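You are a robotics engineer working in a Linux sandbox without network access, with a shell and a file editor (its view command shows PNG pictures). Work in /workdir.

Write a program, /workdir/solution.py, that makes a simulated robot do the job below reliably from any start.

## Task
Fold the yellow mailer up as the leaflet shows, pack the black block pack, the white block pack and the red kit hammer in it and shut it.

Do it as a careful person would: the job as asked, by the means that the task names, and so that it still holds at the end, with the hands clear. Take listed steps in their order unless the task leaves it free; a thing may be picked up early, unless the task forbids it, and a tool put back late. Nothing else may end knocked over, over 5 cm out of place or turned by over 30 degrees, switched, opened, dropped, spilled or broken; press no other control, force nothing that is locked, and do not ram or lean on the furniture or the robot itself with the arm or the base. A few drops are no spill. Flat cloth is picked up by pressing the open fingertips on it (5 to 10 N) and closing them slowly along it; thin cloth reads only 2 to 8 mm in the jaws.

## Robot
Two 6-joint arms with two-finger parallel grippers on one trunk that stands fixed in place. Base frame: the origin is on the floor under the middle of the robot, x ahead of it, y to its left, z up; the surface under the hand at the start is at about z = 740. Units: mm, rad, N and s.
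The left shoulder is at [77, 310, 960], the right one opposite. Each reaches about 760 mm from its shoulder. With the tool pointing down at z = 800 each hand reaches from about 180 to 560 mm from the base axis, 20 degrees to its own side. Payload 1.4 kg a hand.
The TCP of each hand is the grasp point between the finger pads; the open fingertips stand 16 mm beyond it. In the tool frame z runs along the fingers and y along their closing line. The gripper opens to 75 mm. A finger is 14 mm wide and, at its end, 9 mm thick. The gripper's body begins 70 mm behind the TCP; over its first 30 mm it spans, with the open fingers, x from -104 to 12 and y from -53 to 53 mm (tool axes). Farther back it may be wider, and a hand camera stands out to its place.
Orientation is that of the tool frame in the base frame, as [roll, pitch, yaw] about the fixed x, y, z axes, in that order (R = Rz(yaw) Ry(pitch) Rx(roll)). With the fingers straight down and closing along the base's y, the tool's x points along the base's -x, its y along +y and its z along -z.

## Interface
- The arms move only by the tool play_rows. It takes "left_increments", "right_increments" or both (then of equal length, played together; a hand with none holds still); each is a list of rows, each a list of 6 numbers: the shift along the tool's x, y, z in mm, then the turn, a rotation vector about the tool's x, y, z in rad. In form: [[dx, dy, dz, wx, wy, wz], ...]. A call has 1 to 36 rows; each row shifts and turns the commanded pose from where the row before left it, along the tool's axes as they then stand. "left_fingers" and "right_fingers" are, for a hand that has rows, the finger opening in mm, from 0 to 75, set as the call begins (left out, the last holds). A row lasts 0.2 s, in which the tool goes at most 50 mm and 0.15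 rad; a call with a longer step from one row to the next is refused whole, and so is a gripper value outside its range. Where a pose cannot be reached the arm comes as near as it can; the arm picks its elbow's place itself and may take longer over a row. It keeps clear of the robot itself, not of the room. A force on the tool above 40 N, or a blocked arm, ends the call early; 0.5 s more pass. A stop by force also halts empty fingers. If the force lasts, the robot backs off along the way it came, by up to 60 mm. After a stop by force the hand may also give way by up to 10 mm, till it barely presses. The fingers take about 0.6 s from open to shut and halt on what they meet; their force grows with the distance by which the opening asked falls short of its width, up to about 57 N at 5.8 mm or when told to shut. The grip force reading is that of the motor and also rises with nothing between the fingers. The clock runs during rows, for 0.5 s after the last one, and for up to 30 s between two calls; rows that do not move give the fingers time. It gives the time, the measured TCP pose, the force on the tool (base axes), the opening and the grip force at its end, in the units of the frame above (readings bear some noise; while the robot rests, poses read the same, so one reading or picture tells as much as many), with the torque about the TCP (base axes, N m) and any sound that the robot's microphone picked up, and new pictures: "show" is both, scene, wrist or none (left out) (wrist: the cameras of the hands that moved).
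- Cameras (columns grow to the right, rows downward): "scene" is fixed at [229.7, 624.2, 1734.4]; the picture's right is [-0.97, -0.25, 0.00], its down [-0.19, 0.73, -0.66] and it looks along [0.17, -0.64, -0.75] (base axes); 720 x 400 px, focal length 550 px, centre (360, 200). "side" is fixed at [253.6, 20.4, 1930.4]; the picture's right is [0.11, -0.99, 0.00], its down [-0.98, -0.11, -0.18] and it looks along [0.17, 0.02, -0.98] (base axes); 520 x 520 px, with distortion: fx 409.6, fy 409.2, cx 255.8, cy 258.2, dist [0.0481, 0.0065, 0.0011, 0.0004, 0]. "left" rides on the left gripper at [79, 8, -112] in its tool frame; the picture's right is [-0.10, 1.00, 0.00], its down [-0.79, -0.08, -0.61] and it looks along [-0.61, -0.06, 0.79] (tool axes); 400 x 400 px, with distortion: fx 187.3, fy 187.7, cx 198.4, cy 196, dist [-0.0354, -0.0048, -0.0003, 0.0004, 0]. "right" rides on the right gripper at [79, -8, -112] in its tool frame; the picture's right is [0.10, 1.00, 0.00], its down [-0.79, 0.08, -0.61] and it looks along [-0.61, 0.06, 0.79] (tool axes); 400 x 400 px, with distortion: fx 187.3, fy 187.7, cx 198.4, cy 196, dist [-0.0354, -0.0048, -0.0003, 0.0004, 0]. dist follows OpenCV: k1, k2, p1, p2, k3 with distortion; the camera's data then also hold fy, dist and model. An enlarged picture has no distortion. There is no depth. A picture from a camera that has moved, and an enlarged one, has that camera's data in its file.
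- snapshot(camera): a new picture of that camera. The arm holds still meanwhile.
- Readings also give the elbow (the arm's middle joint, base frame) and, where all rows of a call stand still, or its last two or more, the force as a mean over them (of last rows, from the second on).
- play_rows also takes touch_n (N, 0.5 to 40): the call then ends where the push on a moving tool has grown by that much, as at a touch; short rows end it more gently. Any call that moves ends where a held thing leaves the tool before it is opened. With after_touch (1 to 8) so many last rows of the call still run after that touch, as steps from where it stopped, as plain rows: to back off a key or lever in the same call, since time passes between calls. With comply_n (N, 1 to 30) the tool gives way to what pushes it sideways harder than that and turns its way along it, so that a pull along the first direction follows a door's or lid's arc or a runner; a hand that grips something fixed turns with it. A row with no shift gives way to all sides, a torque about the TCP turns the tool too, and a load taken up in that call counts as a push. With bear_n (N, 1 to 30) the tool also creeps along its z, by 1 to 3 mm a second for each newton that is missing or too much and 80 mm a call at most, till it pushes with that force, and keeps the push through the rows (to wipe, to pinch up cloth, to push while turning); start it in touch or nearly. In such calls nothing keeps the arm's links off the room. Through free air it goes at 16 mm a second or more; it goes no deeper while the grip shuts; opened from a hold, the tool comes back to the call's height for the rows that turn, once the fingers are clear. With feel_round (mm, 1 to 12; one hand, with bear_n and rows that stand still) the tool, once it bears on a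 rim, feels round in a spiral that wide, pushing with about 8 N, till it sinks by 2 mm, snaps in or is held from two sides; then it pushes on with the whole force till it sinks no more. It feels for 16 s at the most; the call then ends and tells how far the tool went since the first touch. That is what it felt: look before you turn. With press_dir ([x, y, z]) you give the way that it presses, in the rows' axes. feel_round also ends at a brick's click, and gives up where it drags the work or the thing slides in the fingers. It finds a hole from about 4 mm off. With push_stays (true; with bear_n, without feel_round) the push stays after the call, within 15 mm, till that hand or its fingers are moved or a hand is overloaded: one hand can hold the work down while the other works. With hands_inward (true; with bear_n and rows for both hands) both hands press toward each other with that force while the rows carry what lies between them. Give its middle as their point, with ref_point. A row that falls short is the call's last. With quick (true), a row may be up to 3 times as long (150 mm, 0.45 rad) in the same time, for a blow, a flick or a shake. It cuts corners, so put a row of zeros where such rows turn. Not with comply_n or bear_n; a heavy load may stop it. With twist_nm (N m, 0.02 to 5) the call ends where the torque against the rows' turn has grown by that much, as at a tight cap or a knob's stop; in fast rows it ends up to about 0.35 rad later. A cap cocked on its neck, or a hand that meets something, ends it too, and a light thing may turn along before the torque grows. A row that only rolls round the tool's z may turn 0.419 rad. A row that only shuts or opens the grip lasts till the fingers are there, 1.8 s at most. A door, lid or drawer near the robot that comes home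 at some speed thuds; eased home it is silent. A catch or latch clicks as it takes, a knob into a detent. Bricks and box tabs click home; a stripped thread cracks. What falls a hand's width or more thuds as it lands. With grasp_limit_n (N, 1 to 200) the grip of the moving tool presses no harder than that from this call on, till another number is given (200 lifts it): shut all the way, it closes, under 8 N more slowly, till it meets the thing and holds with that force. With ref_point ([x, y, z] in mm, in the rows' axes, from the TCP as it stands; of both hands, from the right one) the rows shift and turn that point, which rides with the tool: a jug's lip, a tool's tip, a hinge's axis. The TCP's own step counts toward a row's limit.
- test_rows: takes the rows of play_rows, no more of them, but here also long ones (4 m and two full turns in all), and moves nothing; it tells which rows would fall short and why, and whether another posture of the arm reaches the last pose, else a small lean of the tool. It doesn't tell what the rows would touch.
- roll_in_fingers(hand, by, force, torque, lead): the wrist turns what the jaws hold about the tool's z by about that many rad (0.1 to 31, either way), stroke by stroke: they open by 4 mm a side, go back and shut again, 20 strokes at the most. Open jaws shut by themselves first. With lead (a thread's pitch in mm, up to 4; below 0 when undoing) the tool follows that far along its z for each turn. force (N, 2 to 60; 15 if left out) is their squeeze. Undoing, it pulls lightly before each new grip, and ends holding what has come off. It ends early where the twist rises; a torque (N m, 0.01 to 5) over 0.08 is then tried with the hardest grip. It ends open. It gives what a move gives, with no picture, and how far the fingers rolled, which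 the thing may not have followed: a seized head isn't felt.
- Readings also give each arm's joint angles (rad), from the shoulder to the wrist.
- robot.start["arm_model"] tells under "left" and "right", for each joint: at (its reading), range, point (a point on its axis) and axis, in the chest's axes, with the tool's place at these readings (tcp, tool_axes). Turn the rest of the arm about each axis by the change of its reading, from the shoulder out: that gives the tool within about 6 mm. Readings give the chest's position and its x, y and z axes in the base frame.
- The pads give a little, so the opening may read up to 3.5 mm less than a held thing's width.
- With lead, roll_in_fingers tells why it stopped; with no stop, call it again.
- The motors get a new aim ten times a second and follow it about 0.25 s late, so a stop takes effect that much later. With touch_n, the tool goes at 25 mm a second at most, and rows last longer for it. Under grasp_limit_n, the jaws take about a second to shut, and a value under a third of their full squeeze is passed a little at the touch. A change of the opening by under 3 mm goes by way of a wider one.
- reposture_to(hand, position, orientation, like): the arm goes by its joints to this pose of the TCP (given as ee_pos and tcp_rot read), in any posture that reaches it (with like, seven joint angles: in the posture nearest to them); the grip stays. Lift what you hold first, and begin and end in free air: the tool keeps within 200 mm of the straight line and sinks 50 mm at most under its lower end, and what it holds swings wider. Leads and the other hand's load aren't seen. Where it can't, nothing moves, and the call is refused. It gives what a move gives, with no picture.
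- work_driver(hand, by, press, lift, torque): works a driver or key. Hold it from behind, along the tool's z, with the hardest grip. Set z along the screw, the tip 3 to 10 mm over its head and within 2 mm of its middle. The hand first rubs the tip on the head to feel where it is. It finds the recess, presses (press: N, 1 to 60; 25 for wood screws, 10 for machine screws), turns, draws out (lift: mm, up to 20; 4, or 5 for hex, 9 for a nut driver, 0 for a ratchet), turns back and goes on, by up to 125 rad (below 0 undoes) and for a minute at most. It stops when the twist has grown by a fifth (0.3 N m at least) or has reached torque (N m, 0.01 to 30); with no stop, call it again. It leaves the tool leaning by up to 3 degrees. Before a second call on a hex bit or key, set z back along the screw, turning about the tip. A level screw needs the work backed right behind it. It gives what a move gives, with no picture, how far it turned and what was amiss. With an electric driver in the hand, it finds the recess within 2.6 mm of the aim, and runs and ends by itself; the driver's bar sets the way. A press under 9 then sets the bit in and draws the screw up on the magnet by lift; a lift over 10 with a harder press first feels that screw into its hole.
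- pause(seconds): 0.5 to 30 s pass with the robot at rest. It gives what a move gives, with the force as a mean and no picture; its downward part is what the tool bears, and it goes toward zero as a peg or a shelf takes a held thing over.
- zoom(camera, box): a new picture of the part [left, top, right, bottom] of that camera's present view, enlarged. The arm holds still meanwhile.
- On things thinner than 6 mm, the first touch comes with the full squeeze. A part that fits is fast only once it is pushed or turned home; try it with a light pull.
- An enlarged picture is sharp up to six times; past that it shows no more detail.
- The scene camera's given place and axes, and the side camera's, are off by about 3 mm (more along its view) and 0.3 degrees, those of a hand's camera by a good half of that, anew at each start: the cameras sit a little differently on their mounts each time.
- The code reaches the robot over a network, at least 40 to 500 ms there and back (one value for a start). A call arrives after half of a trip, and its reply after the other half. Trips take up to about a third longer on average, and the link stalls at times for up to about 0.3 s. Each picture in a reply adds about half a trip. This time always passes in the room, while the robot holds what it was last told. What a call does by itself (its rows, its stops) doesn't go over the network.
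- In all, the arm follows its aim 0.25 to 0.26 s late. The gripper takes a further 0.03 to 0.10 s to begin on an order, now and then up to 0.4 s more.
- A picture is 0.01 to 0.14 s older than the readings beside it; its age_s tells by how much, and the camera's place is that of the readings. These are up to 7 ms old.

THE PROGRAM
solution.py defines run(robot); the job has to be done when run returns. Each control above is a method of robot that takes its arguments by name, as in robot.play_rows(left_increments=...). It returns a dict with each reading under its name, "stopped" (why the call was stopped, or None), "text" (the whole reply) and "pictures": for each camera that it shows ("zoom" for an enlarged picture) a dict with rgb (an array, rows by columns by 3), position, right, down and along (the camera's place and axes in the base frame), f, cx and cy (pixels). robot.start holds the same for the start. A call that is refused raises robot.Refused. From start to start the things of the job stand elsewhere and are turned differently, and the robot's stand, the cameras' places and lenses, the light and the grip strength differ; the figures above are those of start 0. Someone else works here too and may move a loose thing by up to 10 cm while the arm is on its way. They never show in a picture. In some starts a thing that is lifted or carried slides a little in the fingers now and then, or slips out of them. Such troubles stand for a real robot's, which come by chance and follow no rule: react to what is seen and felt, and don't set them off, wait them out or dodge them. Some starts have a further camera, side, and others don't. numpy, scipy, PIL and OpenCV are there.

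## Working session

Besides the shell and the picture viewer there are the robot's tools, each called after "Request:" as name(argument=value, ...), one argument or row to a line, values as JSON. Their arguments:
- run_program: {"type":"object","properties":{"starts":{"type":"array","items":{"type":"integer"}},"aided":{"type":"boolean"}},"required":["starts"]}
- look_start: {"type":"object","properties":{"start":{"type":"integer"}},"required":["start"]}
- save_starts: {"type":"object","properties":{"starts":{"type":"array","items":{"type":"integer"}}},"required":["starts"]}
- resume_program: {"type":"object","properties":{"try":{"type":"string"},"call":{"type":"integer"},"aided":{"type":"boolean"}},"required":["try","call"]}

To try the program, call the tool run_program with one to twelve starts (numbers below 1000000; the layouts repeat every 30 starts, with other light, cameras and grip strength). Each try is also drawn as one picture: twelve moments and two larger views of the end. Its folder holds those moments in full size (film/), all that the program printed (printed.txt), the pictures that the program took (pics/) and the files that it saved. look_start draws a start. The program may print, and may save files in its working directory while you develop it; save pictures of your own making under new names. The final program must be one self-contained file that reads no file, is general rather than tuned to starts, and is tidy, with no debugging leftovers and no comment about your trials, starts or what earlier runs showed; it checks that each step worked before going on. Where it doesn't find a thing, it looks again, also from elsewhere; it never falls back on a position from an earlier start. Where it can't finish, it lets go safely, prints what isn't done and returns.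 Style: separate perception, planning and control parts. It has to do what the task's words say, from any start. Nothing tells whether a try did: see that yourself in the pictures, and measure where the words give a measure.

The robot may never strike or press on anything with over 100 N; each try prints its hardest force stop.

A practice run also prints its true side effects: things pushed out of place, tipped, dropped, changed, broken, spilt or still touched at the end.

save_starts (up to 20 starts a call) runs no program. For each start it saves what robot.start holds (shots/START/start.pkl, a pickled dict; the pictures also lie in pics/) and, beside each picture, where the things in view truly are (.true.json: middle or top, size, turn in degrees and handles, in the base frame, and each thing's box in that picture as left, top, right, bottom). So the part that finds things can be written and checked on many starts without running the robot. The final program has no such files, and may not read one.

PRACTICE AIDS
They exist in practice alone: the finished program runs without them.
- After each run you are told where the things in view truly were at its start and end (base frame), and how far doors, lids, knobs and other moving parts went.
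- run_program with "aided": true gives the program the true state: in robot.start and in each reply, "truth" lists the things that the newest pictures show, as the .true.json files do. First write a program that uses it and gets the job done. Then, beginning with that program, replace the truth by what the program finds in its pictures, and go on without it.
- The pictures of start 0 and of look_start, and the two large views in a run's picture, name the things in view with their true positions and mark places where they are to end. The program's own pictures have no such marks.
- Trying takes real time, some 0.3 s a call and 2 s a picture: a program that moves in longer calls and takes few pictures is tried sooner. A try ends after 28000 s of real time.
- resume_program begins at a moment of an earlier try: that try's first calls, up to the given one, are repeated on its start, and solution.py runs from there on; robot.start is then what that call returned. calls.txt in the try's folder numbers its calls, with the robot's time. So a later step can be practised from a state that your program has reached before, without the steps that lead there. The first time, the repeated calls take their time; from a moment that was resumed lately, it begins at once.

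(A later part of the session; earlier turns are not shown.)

```bash
cd /workdir/dev; wc -l p*.py; cat /tmp/m22.txt | tail -40; cat p7_bench.py
```

```text
   278 p0_geometry.py
    94 p1_card.py
   381 p2_sight.py
   152 p3_things.py
   286 p4_room.py
   590 p5_moves.py
   154 p6_arms.py
   193 p7_bench.py
   440 p8_job.py
    13 p9_run.py
    33 planx.py
  2614 total
#### start 22
== 0 finding the mailer call 0 t0 cpu0
   REACH r 1 2
   REACH r 2 2
start (369,-348,1.0) 210.0 735.0
== 1 bringing the blank into reach call 2 t4 cpu0
  place (386,-318,26.0) slide -17 -15 reach@swing | -14 the robot@over 10.2s
  place (304,-286,10.0) slide 4 -2 table@swing | -2 table@swing 3.9s
  place (414,-254,28.0) slide 45 3 table@swing | 3 back@swing 8.4s
== 2 folding up the front wall call 34 t73 cpu26
== 3 folding up the back wall call 67 t168 cpu31
  plan l [22] 3 table@swing | 3 table@swing 0.1s
== 4 folding the right ears in call 88 t238 cpu32
  place (360,-191,-14.0) slide 4  3.1s
   REACH l 96 0
  place (400,-247,-10.0) slide 13  2.9s
== 5 folding the left ears in call 112 t319 cpu41
  place (400,-247,-10.0) slide 16  3.3s
  plan l [136.  22.  48. 124.  70. 106.] -7 clutter@over | -2 left back ear@over 11.3s
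TROUBLE the left hand has no room for 'over' because of clutter
FAILED ZeroDivisionError('division by zero') 
#### start q
Traceback (most recent call last):
  File "/workdir/dev/mock.py", line 59, in <module>
    for k in sys.argv[1:]: log('#### start',k); mock(int(k),len(sys.argv)<3,int(os.environ.get('LAST',99)))
                                                     ~~~^^^
ValueError: invalid literal for int() with base 10: 'q'


# ---------------------------------------------------------------- control: two hands at one mailer

OTHER = {"left": "right", "right": "left"}
PARK = {"left": frame(rot_y(-10) @ DOWN, (330, 360, 980)), "right": frame(rot_y(-10) @ DOWN, (330, -500, 980))}
TABLE_POINTS = np.array([(x, y) for x in (350, 530) for y in (-260, -80, 100, 280, 420)])


class Bench:
    """Joins what is seen, planned and done: it keeps the picture of the mailer true while the hands work on it."""

    def __init__(self, robot):
        self.sight = Sight()
        self.arms = Arms(robot, self.sight.errors)
        self.first_views = [self.arms.view(*entry) for entry in robot.start["pictures"].items()]
        self.mounts = {view.hand: view.mount for view in self.first_views}
        self.fixed_cameras = [name for name in robot.start["pictures"] if name not in HANDS]
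        self.clutter, self.holder, self.worked, self.lying = None, None, set(), {}

    @property
    def place(self):
        return self.sight.place

    @property
    def angles(self):
        return self.sight.angles

    def expect(self, angles):
        """Note the angles that creases should have by now; those that change will be measured with more care."""
        self.worked.update(name for name, angle in angles.items() if abs(angle - self.angles[name]) > 4)
        self.sight.angles = {**self.angles, **angles}

    def room(self, hand):
        return Room(self.sight.errors[hand], self.place, self.angles, self.clutter, self.arms.balls(OTHER[hand]))

    def go(self, hand, pose, opening=None, cargo=NO_BALLS):
        if gap(self.arms.aim(hand), pose) < (1, 1) and opening is None:
            return
        width = self.arms.width(hand)
        stations = self.room(hand).route(self.arms.aim(hand), pose, width, width if opening is None else opening, cargo)
        if stations is None:
            raise Trouble(f"the {hand} hand finds no free way")
        self.arms.glide(hand, stations, opening)

    def park(self, hand):
        if self.holder == hand:
            self.release(hand)
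        self.go(hand, PARK[hand])

    def plan(self, room, make, seeds, strides, enough=8):
        """The steps that `make` gives for the values, near some seeds, that leave room enough."""
        steps = make(*search(lambda *values: room.score(make(*values)), seeds, strides, enough)[0])
        least, what, step = min(room.margins(steps))
        if least < -4:
            raise Trouble(f"the {room.hand} hand has no room for '{step}' because of {what}")
        return steps

    def play(self, **steps):
        for way in (way for step in steps.values() for way in step.ways if way.angles):
            self.expect(way.angles)
        self.arms.play(self.place, **steps)

    def perform(self, hand, steps, approach=True):
        if approach:
            self.go(hand, self.place @ steps[0].ways[0].pose, steps[0].fingers)
        for step in steps:
            self.play(**{hand: step})

    def attempt(self, hand, make, seeds, strides, enough=8):
        self.perform(hand, self.plan(self.room(hand), make, seeds, strides, enough))

    def steer(self, lead, direction, limits, extra=0.0, **steps):
        """Play steps in short stretches, and let one hand push harder along a direction for as long as it lags."""
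        for first in [*range(0, len(steps[lead].ways), 3), -1]:
            parts = {hand: Step(step.name, step.ways[first:][:3]) for hand, step in steps.items()}
            along = direction(parts[lead].ways[-1].angles)
            parts[lead].ways = [Way(way.pose, way.load + wrench(extra * along, way.pose[:3, 3]), way.angles)
                                for way in parts[lead].ways]
            self.play(**parts)
            extra = np.clip(extra + 0.8 * self.arms.shortfall(lead, self.place[:3, :3] @ along), *limits)
        return extra

    def stance(self, hand):
        """Where a hand is told to be and what it puts on, in the mailer's frame."""
        return Way(inverse(self.place) @ self.arms.aim(hand), move_wrench(inverse(self.place), self.arms.load[hand]))

    def hold(self, hand, to, side=32):
        """Hold the box down by its front wall, with that wall at this angle and the fingers slanted by about `side`."""
        if self.holder != hand:
            self.park(OTHER[hand])
            self.attempt(hand, partial(hold_front_wall, self.angles, hand, to), [(side,)], (2,), 0)
            self.holder, pose = hand, self.stance(hand).pose
            self.play(**{hand: Step("press", [Way(pose, pressing(5, pose[:3, 3]))], holds=ON_CARD)})

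    def carry(self, hand, target):
        """Slide the mailer to another place by the panel that a hand holds."""
        stance, grip = self.stance(hand), inverse(self.place) @ self.arms.tip(hand)
        moves = [blend(np.eye(4), inverse(self.place) @ target, share) for share in np.linspace(0, 1, 8)]
        shift = (moves[-1] @ stance.pose - stance.pose)[:3, 3]
        pull = (1.2 - 0.3 * stance.load[2]) * shift / max(np.linalg.norm(shift), 15)
        ways = [Way(move @ stance.pose, move_wrench(move, stance.load)) for move in moves]
        ways = [Way(way.pose, way.load + wrench(pull, way.pose[:3, 3])) for way in ways[1:]] + ways[-1:]
        try:
            self.play(**{hand: Step("carry", ways, holds=(0.5, 12))})
        finally:
            self.sight.place = on_table(self.arms.tip(hand) @ inverse(grip))

    @contextmanager
    def tilted(self, tilt):
        """While this lasts, the holding hand keeps the box tilted so, and does not press it down."""
        level = self.stance(self.holder)
        self.play(**{self.holder: Step("tip", [Way(level.pose), Way(tilt @ level.pose)], pace=6, holds=ON_CARD)})
        yield
        self.play(**{self.holder: Step("level", [Way(level.pose), level], pace=6, holds=ON_CARD)})

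    @property
    def carrying_tilt(self):
        """While the held box has its left flap out, that flap has to pass over what lies beside it."""
        return tipping("left", 9 if self.holder and not self.sight.locked else 0)

    def move_box(self, target):
        if max(gap(self.place, target) / np.array([6, 2])) > 1:
            with self.tilted(self.carrying_tilt):
                self.carry(self.holder, target)

    def release(self, hand, opening=50):
        self.holder = None
        self.perform(hand, let_go(self.stance(hand), opening), approach=False)

    def lift_off(self, hand):
        pose = self.stance(hand).pose
        self.play(**{hand: Step("off", [Way(shifted(pose, z * UP)) for z in (0, 12, 60)])})

    def withdraw(self):
        """After trouble: stop pushing, let go, and take both hands away from the mailer."""
        self.expect({name: max(self.sight.measured[name], set_angle(self.angles[name])) for name in self.worked})
        for hand in sorted(HANDS, key=lambda hand: hand == self.holder):
            if self.room(hand).clearance(solve_joints(hand, self.arms.aim(hand)[None])[0], self.arms.width(hand)) < 12:
                with suppress(Trouble):
                    width = self.arms.width(hand)
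                    self.arms.follow({hand: [Way(self.arms.tip(hand))]}, least=3,
                                     **{hand + "_fingers": min(75.0, width + 25 * (width > 0.5))})
                    self.arms.follow({hand: [Way(pose) for pose in self.room(hand).way_out(self.arms.aim(hand), self.arms.width(hand))]})
            with suppress(Trouble):
                self.go(hand, PARK[hand])
        self.holder = None

    def picture_from(self, hand, pose):
        if self.room(hand).reach(pose) < 9:
            raise Trouble(f"the {hand} hand cannot reach its viewpoint")
        self.go(hand, pose, 75)
        return self.arms.snapshot(hand)

    def view_over(self, point):
        """A picture from the left hand that looks down on a point."""
        pose = overhead_view(self.room("left"), self.mounts["left"], self.arms.aim("left"), np.array(point))
        if pose is None:
            raise Trouble("the left hand cannot look there")
        return self.picture_from("left", pose)

    def spot(self, name):
        """Find an item: where it lay last, or else anywhere on the table. Its neighbours are noted anew too."""
        item, last = ITEMS[name], self.lying[name][:2, 3]
        for middle in [last, *sorted(TABLE_POINTS, key=lambda point: np.linalg.norm(point - last))]:
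            with suppress(Trouble):
                view = self.view_over((*middle, BOARD))
                pose, fit = item.find(view, BOARD, middle, 130)
                if fit > 0.7 * item.sure and np.linalg.norm(pose[:2, 3] - middle) > 40:
                    view = self.view_over(pose[:3, 3])
                    pose, fit = item.find(view, BOARD, pose[:2, 3], 40)
                if fit > item.sure:
                    for other in list(ITEMS)[list(ITEMS).index(name) + 1:]:
                        found, fit = ITEMS[other].find(view, BOARD, self.lying[other][:2, 3], 100)
                        if fit > ITEMS[other].sure:
                            self.lying[other] = found
                    self.lying[name] = pose
                    return pose
        raise Trouble(f"the {name} is not to be found")

    def look(self, hand, count=2):
        """Measure the mailer's place and creases with a hand's camera; look for it farther off if it is not where expected."""
        for shift in (0, 60, 150):
            if shift:
                views = views + [self.arms.snapshot(camera) for camera in self.fixed_cameras]
                self.sight.place = locate(views, self.place, self.angles, shift, shift / 3)
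            expected = self.sight.loosened(self.worked)
            poses = telling_views(self.room(hand), self.mounts[hand], self.arms.aim(hand), expected.mailer_variance(), count)
            views = [self.picture_from(hand, pose) for pose in poses]
            if views and self.sight.measure(views, self.worked):
                self.worked = set()
                return
        raise Trouble("the mailer cannot be made out")
```

```bash
cd /workdir/dev; cat p8_job.py
```

```text
# ---------------------------------------------------------------- the job

PATIENCE = 900
WALL_PLACES = [(410, -260, 28), (410, -290, 28), (405, -235, 28)]
FLAP_PLACES = {"left": (400, -255, -10), "right": (400, -150, -10)}
LID_PLACE = table_place(395, -95, 0)
SLANTS = {"left": 32, "right": 43}
EAR_PUSHES = {
    "front": ([(110, 20, 15, 74, 30, 0), (116, 46, 240, 74, 45, 180), (100, 30, 180, 90, 45, 180), (100, 5, 0, 74, 30, 0)],
              (16, 8, 20) * 2),
    "back": ([(108, 58, 110, 118, 68, 90), (106, 36, 92, 118, 66, 88), (88, 24, 68, 118, 70, 90)], (16, 8, 20, 12, 8, 4)),
}


class Unfinished(Exception):
    """A part of the job that could not be done."""


class Job(Bench):
    """The leaflet's steps, with the packing before those of the lid. Each step is measured, and tried again if it falls short."""

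    def __init__(self, robot):
        super().__init__(robot)
        self.post, self.deadline = None, 0

    def stages(self):
        return {
            "finding the mailer": self.survey,
            "bringing the blank into reach": self.bring_into_reach,
            "folding up the front wall": self.fold_front_wall,
            "folding up the back wall": self.fold_back_wall,
            **{f"folding the {side} ears in": partial(self.fold_ears, side) for side in ("right", "left")},
            **{f"rolling the {side} wall into its slots": partial(self.fold_flap, side) for side in ("left", "right")},
            **{"packing the " + name: partial(self.pack, name) for name in ITEMS},
            "folding the lid's wings and tuck": self.fold_lid,
            "shutting the lid": self.shut,
        }

    def carry_out(self, stage):
        """Carry out a stage. Each looks at the state first, so after trouble it can simply begin anew."""
        self.deadline = self.arms.reply["time"] + PATIENCE
        for tries_left in (3, 2, 1, 0):
            try:
                return stage()
            except Trouble as trouble:
                if not tries_left:
                    raise
                print("Trouble:", trouble)
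                self.withdraw()

    def achieve(self, done, action, hand):
        """Act until the goal is met; `hand` looks at the outcome each time."""
        while not done():
            if self.arms.reply["time"] > self.deadline:
                raise Unfinished("all tries fell short")
            try:
                action()
                self.look(hand)
            except Trouble as trouble:
                self.recover(trouble, hand)

    def recover(self, trouble, hand):
        print("Trouble:", trouble)
        self.withdraw()
        try:
            self.look(hand, 3)
        except Trouble:
            self.park(hand)
            self.look(OTHER[hand], 3)

    def fold(self, name, least, action, hand):
        self.achieve(lambda: self.angles[name] >= least, action, hand)

    def rooms_at(self, place, work, carrier=None):
        """The room left to the card on its way to a place, and to the hands in their work there."""
        grip = self.stance(carrier).pose if carrier else None
        margins = [margin for hand, angles, steps in work
                   for margin in self.room(hand).changed(place=place, arm=NO_BALLS, angles=angles).margins(steps)]
        return [room for room, *_ in margins] + [self.room(carrier or "right").sliding(place, grip, self.carrying_tilt)]

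    def best_place(self, seeds, work, carrier=None, strides=(16, 16, 4)):
        """A place near one of the seeds where the card stands free and there is room for the hands' work."""
        def score(*values):
            astray = np.linalg.norm((np.array(seeds) - values) * (1, 0.5, 5), axis=1).min()
            return min(soft_least(self.rooms_at(table_place(*values), work, carrier)), 4) - 0.04 * astray

        return table_place(*search(score, seeds, strides, 4, rounds=3)[0])

    def survey(self):
        """Find the blank, learn the arms' errors from pictures of it, and map what else is on the table."""
        views = list(self.first_views)
        for hand, stations in (("right", (15, -30)), ("left", (15, 45))):
            for swing in stations:
                self.arms.glide(hand, [station(hand, swing, 320, 1030, 18)])
                views.append(self.arms.snapshot(hand))
            self.arms.glide(hand, [PARK[hand]])
        self.sight.find_blank(views, BEFORE_HANDS, 240, 60)
        over_board, fitting = views[-2:], 0
        self.clutter = Clutter(views, self.place)
        for hand in ("right", "left"):
            for pose in varied_views(self.room(hand), self.mounts[hand], 13):
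                with suppress(Trouble):
                    views.append(self.picture_from(hand, pose))
                    fitting += self.sight.learn(views[-1])
            self.park(hand)
        if fitting < 6:
            raise Trouble("the blank is not to be found")
        self.sight.anchor()
        for view in views:
            self.sight.aim_camera(view)
        self.clutter = Clutter(views, self.place)
        for name, item in ITEMS.items():
            self.lying[name] = max((item.find(view, BOARD, (470, 200), 230) for view in over_board), key=lambda found: found[1])[0]

    def lift_flap(self, name, make, seeds, strides):
        """Span a flap. The outer finger pushes the blank a little, so its edge is where that finger is."""
        over, touch, slide, press, *lift = self.plan(self.room("right"), partial(make, self.angles), seeds, strides)
        outward = crease_frames({})[name][:3, 0]
        self.perform("right", [over, touch])
        self.steer("right", lambda state: -outward, (0, 7), 2, right=slide)
        pushed = outward @ (inverse(self.place) @ self.arms.tip("right") - press.ways[0].pose)[:3, 3]
        self.sight.place = self.place @ frame(origin=min(pushed, 0) * outward)
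        self.perform("right", [press, *lift], approach=False)

    def wall_work(self):
        """The main steps of folding both walls, for judging a place."""
        flat = dict(self.angles, **{BACK_EAR: 45, "back": min(self.angles["back"], 38)})
        lifted, stood, raised = (dict(flat, front=angle) for angle in (22, 48, 84))
        work = [("right", flat, span_front(flat)[3:6]), ("right", lifted, stand_front(lifted)),
                ("left", stood, raise_front_wall(stood, -50, 35, -1)[1:-1]), ("left", raised, raise_back_wall(raised, 22)[1:-2])]
        return work[np.searchsorted((19, 36, 72), self.angles["front"]):]

    def lift_ear(self):
        """Lift the back wall's left ear off the table; a fingertip first slides the blank to where that can be done."""
        raised = dict(self.angles, **{BACK_EAR: 26})
        work = [("right", self.angles, span_ear(self.angles)), ("right", raised, stand_ear(raised))]
        self.park("left")
        if min(self.rooms_at(self.place, work)[:-1]) < 4:
            yaw = heading(self.place)
            target = self.best_place([(*self.place[:2, 3], yaw), (335, -255, yaw)], work, strides=(16, 16, 0))
            shift = apply(inverse(self.place), target[:3, 3])
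            self.attempt("right", lambda tilt: drag(shift, self.place[:3, :3].T @ rot_y(-tilt) @ DOWN), [(0,)], (5,))
            self.sight.place = target
            self.look("right")
        self.lift_flap(BACK_EAR, span_ear, [(-15,)], (6,))

    def bring_into_reach(self):
        """If the blank does not lie right for what is left of folding its walls, carry it there by its ear or its back wall."""
        def ear_stands():
            return self.angles[BACK_EAR] >= 36 or self.angles["back"] > 20

        def carry_by_ear():
            self.fold(BACK_EAR, 21, self.lift_ear, "right")
            self.park("left")
            self.attempt("right", partial(stand_ear, self.angles), [(-15,)], (8,))
            target = self.best_place(WALL_PLACES, self.wall_work(), "right")
            if min(self.rooms_at(target, self.wall_work(), "right")) < 0:
                ready = dict(self.angles, **{BACK_EAR: 48})
                target = self.best_place([(340, -250, 16), (325, -230, 10)], [("left", ready, lift_back_wall(ready, 20))], "right")
            self.carry("right", target)
            self.release("right")
            self.expect({BACK_EAR: 49})
            self.park("right")

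        def carry_by_wall():
            self.park("right")
            self.attempt("left", partial(lift_back_wall, self.angles), [(20,)], (6,), 6)
            self.carry("left", self.best_place(WALL_PLACES, self.wall_work(), "left"))
            self.release("left")
            self.expect({"back": 36, BACK_EAR: 39})

        def carry():
            lifts = [("left", self.angles, lift_back_wall(self.angles, side)) for side in (8, 20, 32)]
            room = max(min(self.rooms_at(self.place, [lift])[:-1]) for lift in lifts)
            (carry_by_wall if ear_stands() and (room > -4 or self.angles["back"] > 20) else carry_by_ear)()

        self.achieve(lambda: ear_stands() and min(self.rooms_at(self.place, self.wall_work())[:-1]) > -4, carry, "left")

    def fold_front_wall(self):
        def lift():
            self.bring_into_reach()
            self.park("left")
            self.lift_flap("front", span_front, [(40, 6)], (5, 2))
            self.expect({"front": 23})

        def stand():
            self.fold("front", 19, lift, "right")
            self.bring_into_reach()
            self.park("left")
            self.attempt("right", partial(stand_front, self.angles), [(45, 15)], (5, 6))
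            self.release("right")
            self.expect({"front": 49})
            self.park("right")

        def swing_over():
            self.bring_into_reach()
            self.attempt("left", lambda along, side: raise_front_wall(self.angles, along, side, -1), [(-50, 35)], (6, 5), 6)
            self.release("left")
            self.expect({"front": 86, "left front ear": -13, "right front ear": -13})

        self.fold("front", 36, stand, "left")
        self.fold("front", 72, swing_over, "left")

    def fold_back_wall(self):
        def swing_over():
            angles = self.angles
            steps = self.plan(self.room("left").changed(arm=NO_BALLS), partial(raise_back_wall, angles), [(22,)], (2,), -2)
            *there, further, ease, home = steps
            right = self.room("right").changed(arm=swept("left", self.place, there))
            pin = self.plan(right, lambda u, v, *lean: staying(press_on(angles, (u, v, CARD), leaning(*lean), 50, 9), there),
                            [(0, -215, -138, 20, 0)], (10, 10, 16, 8, 20))
            self.perform("right", pin[:-1])
            self.perform("left", there)
            self.lift_off("right")
            folded = self.angles
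            over, touch, lean, off = self.plan(self.room("right"), lambda *lean: lean_on_wall(folded, leaning(*lean)),
                                               [(-110, 20, roll) for roll in (0, 90, -90, 180)], (16, 8, 20), 6)
            self.perform("right", [over, touch])
            self.play(right=lean, left=further)
            self.play(right=off, left=ease)
            self.expect({"lid": 0})
            self.park("right")
            self.perform("left", [home], approach=False)
            self.release("left")
            self.expect({"back": 89, "lid": 0, "right back ear": -22})
            self.worked.update(("left wing", "right wing"))

        self.fold("back", 77, swing_over, "left")

    def take_to(self, holder, seed, work, *grip):
        """Have a hand hold the box at a place near the seed that suits the other hand's work; it may take two moves."""
        if self.holder != holder or self.post != seed:
            self.hold(holder, *grip)
            for _ in range(2):
                self.move_box(self.best_place([seed], work(), holder))
                if np.linalg.norm(self.place[:2, 3] - seed[:2]) < 45:
                    break
            self.post = seed
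            self.look(OTHER[holder])

    def hold_for(self, side):
        """Have the other hand hold the box while this side is worked on, at a place that suits the next flap to roll."""
        flap = "right" if self.sight.locked else "left"

        def work():
            ready = dict(self.angles, **{f"{flap} {end} ear": 85 for end in ("front", "back")})
            held = hold_front_wall(ready, OTHER[flap], 88)[-1].ways[-1].pose
            return [(flap, ready, roll_wall(ready, flap, 36)),
                    (OTHER[flap], ready, [Step("tip", [Way(held), Way(tipping(flap) @ held)], None, 3, touch=("front",))])]

        self.take_to(OTHER[side], FLAP_PLACES[flap], work, 88 if flap == "left" else 91)

    def fold_ears(self, side):
        s = SIGN[side]

        def push(name):
            def steps(a, b, c, d, e, f):
                return push_round(self.angles, name, (s * a, b, s * c), (s * d, e, s * f), most)

            self.hold_for(side)
            most = 146 if "back" in name or self.angles[name] > 50 else 138
            self.attempt(side, steps, *EAR_PUSHES[PANELS[name].parent], 6)
            self.expect({name: 84, "back": self.angles["back"] - 6 * ("back" in name)})

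        for name in (f"{side} front ear", f"{side} back ear"):
            self.fold(name, 76, partial(push, name), side)

    def fold_flap(self, side):
        """Roll one side's flap over its ears, and press the tabs home."""
        s = SIGN[side]
        flap = [f"{side} {part}" for part in ("outer", "top", "inner")]
        self.arms.heard, may_nudge = "", cycle((False, True))

        def nudge():
            self.hold_for(side)
            self.attempt(side, lambda a, b, c: right_back_wall(self.angles, side, leaning(s * a, b, s * c)),
                         [(90, 43, 70), (98, 80, 80)], (16, 8, 20), 3)
            self.expect({"back": 90})

        def roll():
            curled = self.angles[flap[0]] > 32 and self.angles[flap[1]] + self.angles[flap[2]] > 35
            self.hold_for(side)
            if not curled:
                self.fold_ears(side)
            self.fold("back", 85, nudge, side)
            self.hold_for(side)
            if curled:
                self.attempt(side, lambda tilt: roll_again(self.angles, side, tilt, -8), [(24,)], (4,), 3)
            else:
                room = self.room(side)
                height = next((z for z in (24, 30) if room.score(roll_wall(self.angles, side, z)[:1]) > 4), 36)
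                steps = self.plan(room, partial(roll_wall, self.angles, side, height), [(24,)], (4,), 3)
                self.go(side, self.place @ steps[0].ways[0].pose, 0)
                with self.tilted(tipping(side)):
                    self.perform(side, steps[:2], approach=False)
                self.perform(side, steps[2:], approach=False)
            listen()

        def latch():
            self.hold_for(side)
            if next(may_nudge) and self.angles["back"] < 88:
                return nudge()
            for move in (latch_wall, press_rim):
                if not listen():
                    self.attempt(side, lambda tilt: move(self.angles, side, tilt, -10), [(26,)], (4,), 3)
            listen()

        def listen():
            if self.arms.heard.count("click") >= 2:
                locked = {f"{side} front ear": 90, f"{side} back ear": 90, **dict(zip(flap, (90, 84, 96)))}
                self.expect(locked)
                self.sight.locked = self.sight.locked | set(locked)
            return flap[0] in self.sight.locked

        def rolled():
            return self.angles[flap[0]] > 75 and sum(self.angles[name] for name in flap) > 240

        self.achieve(listen, lambda: latch() if rolled() else roll(), side)

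    def pack(self, name):
        """Pick an item up with the left hand and lay it in the box."""
        item = ITEMS[name]

        def slot(flip, item=item):
            return item.slot @ frame(rot_z(180 * flip))

        def laying(pitch, flip, item=item):
            return put_down(item, slot(flip, item) @ grip_on(item, pitch, flip))

        def make_way():
            if self.holder:
                work = [("left", self.angles, laying(30, 0, other)) for other in ITEMS.values()]
                clear = min(-90, *(pose[1, 3] - 220 for pose in self.lying.values()))
                self.move_box(self.best_place([(380, clear, -18)], work, self.holder, (12, 4, 4)))
                self.park(self.holder)
                self.park("right")
                self.look("left")

        def fetch():
            pose = self.spot(name)
            local = inverse(self.place) @ pose
            others = [item_balls(ITEMS[other], self.lying[other]) for other in ITEMS if other != name]
            room = self.room("left").changed(things=np.vstack(others))
            pitch, flip, lean = search(lambda *grip: room.score(pick_up(item, local, *grip) + laying(*grip[:2])),
                                       [(pitch, flip, 0) for pitch in (18, 31) for flip in (0, 1)], (3, 0, 2), 5)[0]
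            steps = pick_up(item, local, pitch, flip, lean)
            too_far = min(room.reach(self.place @ step.ways[0].pose) for step in steps) < 4
            if too_far or min(gap for gap, what, _ in room.margins(steps) if what == "a thing") < 1:
                move = partial(pull_across if too_far else pull_along, item, local, apply(inverse(self.place), (60, 300, TABLE)))
                self.perform("left", self.plan(room, move, [(34, 180), (34, 0)], (4, 15), 5))
                return None
            self.perform("left", self.plan(room, lambda: steps + laying(pitch, flip), [()], ())[:1])
            again, fit = item.find(self.arms.snapshot("left"), BOARD, pose[:2, 3], 40)
            if fit < 0.6 * item.sure or abs((inverse(pose) @ again)[1, 3]) > 7 or abs(sin(heading(again) - heading(pose))) > 0.2:
                return None
            self.perform("left", steps[1:], approach=False)
            return pitch, flip

        def lay(pitch, flip):
            grip = grip_on(item, pitch, flip)
            over = self.place @ laying(pitch, flip)[0].ways[0].pose
            self.go("left", over, cargo=item_balls(item, inverse(grip)))
            self.perform("left", laying(pitch, flip), approach=False)

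        def transfer():
            make_way()
            grip = fetch()
            if grip:
                lay(*grip)
                self.lying[name] = self.place @ slot(grip[1])

        def packed():
            if np.linalg.norm((self.lying[name] - self.place)[:2, 3]) > 100:
                return False
            level = TABLE + item.slot[2, 3]
            pose, fit = item.find(self.view_over((*self.place[:2, 3], level)), level, self.place[:2, 3], 80)
            return fit > 0.7 * item.sure and (abs(apply(inverse(self.place) @ pose, item.outline)[:, :2]) < (68, 102)).all()

        self.achieve(packed, transfer, "left")

    def fold_lid(self):
        def wing_steps(angles, side, lean=70, pitch=0):
            return fold_wing(angles, side, lean, pitch, 65)

        def hold(side):
            self.take_to(OTHER[side], (400, -90, 0), lambda: [(side, self.angles, wing_steps(self.angles, side, 64))],
                         91, SLANTS[OTHER[side]])

        def wing(side):
            hold(side)
            self.attempt(side, partial(wing_steps, self.angles, side), [(70, 0), (59, 2)], (8, 10), 3)

        def tuck():
            hold("left")
            self.attempt("left", lambda side: crease_tuck(self.angles, 70, side, 1), [(-32,)], (6,), 4)

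        self.fold("right wing", 88, partial(wing, "right"), "right")
        self.fold("tuck", 60, tuck, "left")
        self.fold("left wing", 88, partial(wing, "left"), "left")

    def shut(self):
        def lead_in():
            if self.angles["lid"] < 15:
                self.fold_lid()
            if self.holder or self.angles["lid"] < 15 and gap(self.place, LID_PLACE) > (12, 0):
                self.hold(self.holder or "right", 91, SLANTS["right"])
                self.move_box(LID_PLACE)
                self.park(self.holder)
                self.look("left")
            angles = dict(self.angles, back=90.5, lid=self.angles["lid"] + self.angles["back"] - 90.5)
            over, lower, *left = self.plan(self.room("left").changed(arm=NO_BALLS), lambda *lean: push_tuck(angles, lean[:3], lean[3:], 0),
                                           [(104, 43, -110, 160, 30, -80)], (16, 8, 20) * 2, 5)
            right = self.plan(self.room("right").changed(arm=swept("left", self.place, left)),
                              lambda *lean: steady_lid(angles, leaning(*lean), 0), [(-82, 47, -80), (-74, 37, 0)], (16, 8, 20), 6)
            self.perform("left", [over])
            self.steer("left", lambda state: -UP, (-0.5, 3), left=lower)
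            self.play(left=left[0])
            if (self.arms.aim("left") - self.arms.tip("left"))[2, 3] > 9:
                raise Trouble("the fingers have slid off the tuck")
            self.perform("right", right[:2])
            extra = 0
            for on_tuck, on_lid in zip(left[1:3], right[2:4]):
                extra = self.steer("right", lambda state: crease_frames(state)["lid"][:3, 2], (-2, 4), extra, left=on_tuck, right=on_lid)
            self.play(left=left[3], right=right[4])
            self.play(right=right[5])
            self.lift_off("right")
            self.park("right")

        def press():
            self.attempt("left", lambda *lean: press_lid(self.angles, leaning(*lean), 0), [(130, 25, 90), (130, 25, -90)], (16, 8, 20), 6)

        def tuck_is_in():
            return self.angles["lid"] > 58 and self.angles["lid"] + self.angles["tuck"] > 158

        self.achieve(tuck_is_in, lead_in, "left")
        press()
        self.look("left")
        self.fold("lid", 86, lambda: press() if tuck_is_in() else lead_in(), "left")
```

```bash
cd /workdir/dev; cat p4_room.py; cat mock.py
```

```text
# ---------------------------------------------------------------- planning: room for the arms

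NO_LOAD, NO_BALLS = np.zeros(6), np.zeros((0, 4))
PAST_FINGERS = unit((-0.27, 0, 0.96))
MOST_BEND = 13
FINGER_COUNT, HAND_COUNT = 2 * len(FINGER_BALLS), len(hand_balls(0))
SHOULDERS = np.array([(65, y, z, 75) for y in (-300, 300) for z in (900, 930, 960, 990)])
PLATE_MIDDLE, PLATE_HALF = np.array([47, 0, 822]), np.array([123, 425, 43])
MAST, MAST_RADIUS = np.array([-48, 0]), 28


class Way:
    """A pose of the fingertips, the load that the hand puts on there, and the creases' angles then."""

    def __init__(self, pose, load=NO_LOAD, angles=None):
        self.pose, self.load, self.angles = pose, load, angles


class Step:
    """One stretch of a hand's work, in the mailer's frame.

    `fingers` is the opening asked for and `width` the one expected; `touch` names what the fingers may meet.
    After the step the opening has to lie within `holds`, and the hand within `slack` of its aim; then it waits for `hold` seconds."""

    def __init__(self, name, ways, fingers=None, width=None, grip=None, pace=10, touch=(), rows=1, hold=0, holds=None, slack=45):
        self.name, self.ways, self.fingers, self.grip = name, ways, fingers, grip
        self.width = fingers if width is None else width
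        self.pace, self.touch, self.rows, self.hold, self.holds, self.slack = pace, touch, rows, hold, holds, slack


def card_gap(balls, states, touch=()):
    """The least room (mm) between spheres in the mailer's frame and the card or the table, and what sets it.

    `balls` has one set of spheres for each of the card's `states`."""
    frames = [crease_frames(angles) for angles in states]
    gaps = {"table": balls[..., 2]}
    for name, panel in PANELS.items():
        poses = np.array([f[name] for f in frames])
        gaps[name] = panel.distance((balls[..., :3] - poses[:, None, :3, 3]) @ poses[:, :3, :3])
    allowance = 11 * (np.arange(balls.shape[1]) < FINGER_COUNT)
    return min(((d - balls[..., 3] + allowance * (name in touch)).min(), name) for name, d in gaps.items())


def body_gap(balls):
    """The least room (mm) between a hand's spheres and the robot's plate or shoulders, or between all the arm's and its mast."""
    hand = balls[..., :HAND_COUNT, :]
    outside = np.maximum(abs(hand[..., :3] - PLATE_MIDDLE) - PLATE_HALF, 0)
    return min((np.linalg.norm(outside, axis=-1) - hand[..., 3]).min() - 10, ball_gap(hand, SHOULDERS),
               (np.linalg.norm(balls[..., :2] - MAST, axis=-1) - balls[..., 3]).min() - MAST_RADIUS - 15)


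def station(hand, swing, radius, height, tilt):
    """A pose in free air, with the arm swung toward the robot's middle and the fingers leaning outward."""
    out = SIGN[hand]
    return frame(rot_z(-out * swing) @ rot_y(-tilt) @ DOWN, (60 + radius * cos(swing), out * (300 - radius * sin(swing)), height))


class Room:
    """What one arm has to keep clear of: the card, the robot, the clutter, the other arm and the things to pack."""

    def __init__(self, errors, place, angles, clutter, arm=NO_BALLS, things=NO_BALLS):
        self.hand, self.errors, self.place, self.angles = errors.hand, errors, place, angles
        self.clutter, self.arm, self.things = clutter, arm, things

    def changed(self, **changes):
        room = copy(self)
        vars(room).update(changes)
        return room

    def gaps(self, balls, states, touch=()):
        gaps = [(body_gap(balls), "the robot"),
                card_gap(moved_balls(inverse(self.place), balls), states, touch)]
        if self.clutter:
            gaps.append((self.clutter.gap(balls[:, FINGER_COUNT * ("clutter" in touch):]), "clutter"))
        if len(self.arm):
            gaps.append((ball_gap(balls, self.arm) - 15, "the other arm"))
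        if len(self.things):
            gaps.append((ball_gap(balls, self.things), "a thing"))
        return gaps

    def reach(self, poses, loads=NO_LOAD):
        """The room left to the arm's limits, both where it truly is and where it is told to be."""
        told = forward(self.hand, self.errors.motor_joints(poses, loads))
        return np.minimum(reach_margin(self.hand, poses), reach_margin(self.hand, told))

    def margins(self, steps):
        """For each step and each kind of limit, the room that is left: (mm or degrees, what limits, step)."""
        found, angles = [], self.angles
        for step in steps:
            states = []
            for way in step.ways:
                angles = way.angles or angles
                states.append(angles)
            poses = self.place @ np.array([way.pose for way in step.ways])
            loads = np.array([move_wrench(self.place, way.load) for way in step.ways])
            joints = solve_joints(self.hand, poses)[0]
            gaps = [(self.reach(poses, loads).min(), "reach"),
                    (2.5 * (MOST_BEND - abs(joint_bends(self.hand, joints, loads)).max()), "the arm's softness"),
                    *self.gaps(arm_balls(self.hand, joints, step.width), states, step.touch)]
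            found += [(room, what, step.name) for room, what in gaps]
        return found

    def score(self, steps):
        return soft_least([room for room, *_ in self.margins(steps)])

    def clearance(self, joints, opening, cargo=NO_BALLS):
        """The least room (mm) around the arm in any of these postures, with `cargo` riding on the hand."""
        balls = np.concatenate([arm_balls(self.hand, joints, opening), moved_balls(forward(self.hand, joints), cargo)], 1)
        return min(self.gaps(balls, [self.angles]))[0]

    def sliding(self, target, grip, tilt):
        """The room left to the card, and to the hand that holds it at `grip`, on the way to another place."""
        places = np.array([blend(self.place, target, share) @ tilt for share in np.linspace(0.2, 1, 5)])
        card = edge_points(panel_poses(np.eye(4), self.angles))[::3]
        rooms = [self.clutter.gap(moved_balls(places, np.c_[card, np.zeros(len(card))]))]
        if grip is not None:
            rooms += [self.reach(places @ grip).min(), body_gap(moved_balls(places @ grip, hand_balls(0)))]
        return min(rooms)

    def way_out(self, pose, opening):
        """Poses on the clearest short way from between the card's panels."""
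        ways = [[shifted(pose, share * 65 * unit(up * UP - back * pose[:3, 2] + out * aside)) for share in (0.3, 0.6, 1)]
                for aside in [unit((pose - self.place)[:3, 3] * (1, 1, 0))]
                for up, back, out in ((0, 1, 0), (1, 0, 0), (1, 1, 0), (0, 1, 1), (0.2, 0, 1))]
        return max(ways, key=lambda way: min(self.reach(np.array(way)).min(), 15)
                   + sum(min(self.clearance(solve_joints(self.hand, pose[None])[0], opening), 10) for pose in way))

    def route(self, start, end, width, opening, cargo=NO_BALLS):
        """Stations on a short and clear way between two poses, with the joints going straight from one to the next.

        The fingers go from `width` to `opening` on the first leg."""
        def near(pose):
            raised = forward(self.hand, solve_joints(self.hand, pose)[0] - np.outer((7, 18), np.eye(6)[1]))
            return [pose, backed(pose, 50), *(shifted(pose, (x, 0, z)) for x, z in ((0, 50), (50, 60), (0, 110), (20, 180))), *raised]

        high = [station(self.hand, swing, *rest) for swing in (0, 35, 65) for rest in ((250, 1010, 10), (330, 1090, 30), (380, 940, 25))]
        poses, last = np.array(near(start) + near(end) + high), 8
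        joints, usable = solve_joints(self.hand, poses)[0], self.reach(poses) > 4
        usable[[0, last]] = True

        def length(a, b):
            return abs((joints[a] - joints[b]) * (1, 1, 1, 0.6, 0.6, 0.4)).max()

        @lru_cache(None)
        def room(a, b):
            postures = np.linspace(joints[a], joints[b], 3 + int(length(a, b) / 2.5))
            return self.clearance(postures, opening if a else max(width, opening), cargo)

        paths = {tuple(dict.fromkeys((0, a, b, c, last)))
                 for a in range(last) for b in (0, *range(2 * last, len(poses))) for c in range(last, 2 * last)}
        paths = sorted((path for path in paths if usable[list(path)].all() and path[-1] == last),
                       key=lambda path: sum(length(a, b) + 3 for a, b in zip(path, path[1:])))
        for wanted in (22, 12, 5, -4, -10):
            for path in paths:
                if all((b == last or room(b, b) >= wanted) and room(a, b) > min(wanted, room(a, a) - 2, room(b, b) - 2)
                       for a, b in zip(path, path[1:])):
                    return poses[list(path[1:])]
        return None


def viewpoints(room, mount, target, scatter, distances, count, steep=0.45):
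    """Up to `count` free poses from which the hand's camera sees the surroundings of a point past its fingers."""
    random, tries = np.random.default_rng(0), 25 * count
    tilts = np.c_[random.uniform(0, 360, tries), 66 * random.random(tries) ** 0.7, random.uniform(0, 360, tries)]
    poses = np.tile(np.eye(4), (tries, 1, 1))
    poses[:, :3, :3] = Rotation.from_euler("ZYZ", tilts, degrees=True).as_matrix() @ DOWN
    sight_line = mount[:3, 3] + np.outer(random.uniform(*distances, tries), PAST_FINGERS)
    poses[:, :3, 3] = target + random.uniform(-1, 1, (tries, 3)) * scatter - np.einsum("nij,nj->ni", poses[:, :3, :3], sight_line)
    ray = (poses @ mount)[:, :3, 3] - target
    poses = poses[ray[:, 2] > steep * np.linalg.norm(ray, axis=1)]
    free = (pose for pose in poses[room.reach(poses) > 12] if room.clearance(solve_joints(room.hand, pose[None])[0], 75) > 35)
    return list(islice(free, count))


def information(room, mount, pose):
    """What a picture from this pose would tell about the mailer's place and creases, and how many edge points it has."""
    camera, poses = pose @ mount, panel_poses(room.place, room.angles)
    contours = Contours(poses, camera[:3, 3])
    rays = apply(inverse(camera), contours.points)
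    arms = np.vstack([arm_balls(room.hand, solve_joints(room.hand, pose)[0], 75), room.arm])
    shown = (abs(rays[:, :2]).max(1) < rays[:, 2]) & ~hidden_by(arms, camera, rays)
    slopes = edge_slopes(contours, hinge_twists(room.place, poses))
    weights = shown * np.where(contours.free, 1, 0.3) / (3 * (0.5 + (rays[:, 2] / 370) ** 2))
    return slopes.T * weights @ slopes, shown.sum()


def telling_views(room, mount, start, variance, count):
    """The poses whose pictures, together, leave least doubt about the mailer."""
    top = edge_points(panel_poses(room.place, room.angles))[:, 2].max()
    target = (*room.place[:2, 3], 0.7 * TABLE + 0.3 * top)
    choices = [(pose, information(room, mount, pose)[0]) for pose in viewpoints(room, mount, target, (50, 70, 30), (230, 400), 45)]
    known, chosen = np.linalg.inv(variance), [start]
    enough = np.r_[0.3, 0.3, 0.3, 0.15, 0.15, 0.15, np.full(len(CREASES), 0.8)] ** 2

    def cost(choice):
        travel = abs(np.subtract(*solve_joints(room.hand, np.array([choice[0], chosen[-1]]))[0])).max()
        return np.log(np.diag(np.linalg.inv(known + choice[1])) + enough).sum() + travel / 150

    while choices and len(chosen) <= count:
        pose, gained = min(choices, key=cost)
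        choices = [choice for choice in choices if gap(choice[0] @ mount, pose @ mount)[0] > 100]
        known = known + gained
        chosen.append(pose)
    return chosen[1:]


def overhead_view(room, mount, start, target):
    """A pose, not far from the present one, from which the camera looks down on a point as steeply as it can."""
    def cost(pose):
        travel = abs(np.subtract(*solve_joints(room.hand, np.array([pose, start]))[0])).max()
        return travel / 1500 - unit((pose @ mount)[:3, 3] - target)[2]

    for steep in (0.93, 0.8, 0.62):
        poses = viewpoints(room, mount, target, (15, 15, 0), (210, 300), 50, steep)
        if poses:
            return min(poses, key=cost)
    return None


def varied_views(room, mount, count):
    """Poses that see the flat blank from postures as unlike as can be, in an order that makes short moves."""
    poses = [pose for pose in viewpoints(room, mount, apply(room.place, (40, 0, 0)), (110, 140, 0), (210, 390), 110)
             if information(room, mount, pose)[1] > 75]
    joints = solve_joints(room.hand, np.array(poses))[0]
    apart = cdist(*[joints * (1, 1, 1, 1, 1, 0.5)] * 2)
    chosen = [apart.sum(1).argmin()]
    while len(chosen) < min(count, len(poses)):
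        chosen.append(apart[chosen].min(0).argmax())
    order = [chosen.pop(0)]
    while chosen:
        order.append(chosen.pop(apart[order[-1], chosen].argmin()))
    return [poses[index] for index in order]


def swept(hand, place, steps):
    """Spheres that cover all the room that an arm takes in these steps."""
    parts = []
    for step in steps:
        poses = place @ np.array([way.pose for way in step.ways[::-3]])
        parts.append(arm_balls(hand, solve_joints(hand, poses)[0], step.width).reshape(-1, 4))
    return np.vstack(parts)


def staying(steps, work):
    """These steps, and a last one in which the hand stays where it is while another's work moves the card."""
    states = [way.angles for step in work for way in step.ways if way.angles][::-2]
    last = steps[-1]
    return steps + [Step("stay", [Way(last.ways[-1].pose, angles=a) for a in states], None, last.width, touch=last.touch)]


def climb(score, seed, best, strides, enough, rounds):
    """Raise a score by changing one value at a time, by no more than four of its strides in all."""
    values, strides, most = seed, np.array(strides, float), 4.01 * np.array(strides)
    for _ in range(rounds):
        for _ in range(6):
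            before = best
            for change in np.diag(strides)[strides > 0]:
                for sign in (1, -1):
                    while best < enough:
                        tried = tuple(values + sign * change)
                        result = score(*tried) if (abs(np.subtract(tried, seed)) <= most).all() else -np.inf
                        if result <= best + 0.01:
                            break
                        best, values = result, tried
            if best < before + 0.1:
                break
        strides /= 2
    return best, values


def search(score, seeds, strides, enough, rounds=4):
    """Values near one of the seeds, the most promising first, that score enough, or else as much as can be found."""
    found = []
    for first, seed in sorted(((score(*seed), tuple(seed)) for seed in seeds), reverse=True)[:3]:
        found.append(climb(score, seed, first, strides, enough, rounds))
        if max(found)[0] > enough - 4:
            break
    return max(found)[::-1]


def soft_least(values, width=2.0):
    """A little under the least of the values; it rises when any of the lowest does."""
    values = np.array(values)
    return values.min() - width * np.log(np.exp((values.min() - values) / width).sum())
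import sys,os,glob,json,pickle,time
os.makedirs('/tmp/mock',exist_ok=True); os.chdir('/tmp/mock')
src=''.join(open(f).read() for f in sorted(glob.glob('/workdir/dev/p[0-9]_*.py')))+open('/workdir/dev/x_dev.py').read()
open('/tmp/mock/mocked.py','w').write(src); exec(compile(src,'/tmp/mock/mocked.py','exec'))
LOG=sys.stdout
class Fake(DevArms):
    def call(s,control,**k):
        s.n+=1
        if control=='pause': s.reply['time']+=k['seconds']
        if control=='play_rows':
            s.reply['time']+=.7+.2*max(len(k.get(h+'_increments',())) for h in HANDS)
            for h in HANDS:
                if h+'_fingers' in k: s.reply[h+'_width']=k[h+'_fingers']
                for r in k.get(h+'_increments',()): assert np.linalg.norm(r[:3])<50 and np.linalg.norm(r[3:])<.15,('row',r)
                if reach_margin(h,s.command[h])<2: log('   REACH',h[0],s.n,'%.0f'%reach_margin(h,s.command[h]))
        return dict(s.reply,stopped=None,text='')
    def joints(s,h): return solve_joints(h,s.aim(h))[0]
    def play(s,place,**steps):
        steps={h:copy(st) for h,st in steps.items()}; w={h:st.width for h,st in steps.items()}
        for st in steps.values(): st.holds=None
        super().play(place,**steps)
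        for h in w:
            if w[h] is not None: s.reply[h+'_width']=w[h]
        if any(st.name=='seat' for st in steps.values()) : s.heard+='click click'
        if any(st.name=='press' and st.ways[-1].pose[2,3]>70 for st in steps.values()) : s.heard+='click'
    def realign(s,h): pass
    def snapshot(s,c): s.reply['time']+=.5
Arms=Fake
class Mock(Dev):
    def save(s,n): pass
    def zoom(s,*a): pass
    def survey(s):
        m=s.T['yellow mailer']; s.sight.place=table_place(*m['centre'][:2],m['yaw']+90)
        s.clutter=Clutter(s.first_views,s.place); 
        for h in HANDS: s.arms.glide(h,[PARK[h]])
        s.lying={n:frame(rot_z(s.T[n]['yaw']),(*s.T[n]['centre'][:2],748)) for n in ITEMS}
        def find(item,view,ground,middle,reach):
            n=[k for k,v in ITEMS.items() if v is item][0]
            return (s.lying[n] if reach!=25 else frame(origin=(*middle,ground))),1
        Item.find=find
        log('start',pl(s.place),s.clutter.edge,s.clutter.back)
    def play(s,**steps):
        super().play(**steps)
        for st in steps.values():
            if st.name=='pull':
                d=s.place[:3,:3]@(st.ways[-1].pose-st.ways[0].pose)[:3,3]; p=s.arms.tip('left'); n=min(s.lying,key=lambda n:np.linalg.norm((s.lying[n]-p)[:3,3])); s.lying[n]=shifted(s.lying[n],40*unit(d)); log('PULL',n)
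    def look(s,hand,count=2):
        a=s.sight.angles
        if s.arms.heard.count('click'): pass
        if s.real_looks:
            for p in telling_views(s.room(hand),s.mounts[hand],s.arms.aim(hand),s.sight.loosened(s.worked).mailer_variance(),count): s.picture_from(hand,p)
        if s.real_looks: log(s.arms.n,'look',hand[0],pl(s.place),' '.join('%s=%.0f'%(short(n),a[n]) for n in s.worked)); s.worked=set()
class R: pass
def mock(k,real=True,last=99,cls=Mock):
    r=R(); r.start=pickle.load(open(f'/workdir/shots/{k}/start.pkl','rb')); d=cls(r); d.real_looks=real
    d.T={t['name']:t for f in glob.glob(f'/workdir/shots/{k}/pics/*.true.json') for t in json.load(open(f))['things']}
    d.recover=lambda t,h:(log('TROUBLE',t),1/0); d.work(0,last); return d
if __name__=='__main__':
    for k in sys.argv[1:]: log('#### start',k); mock(int(k),len(sys.argv)<3,int(os.environ.get('LAST',99)))
```

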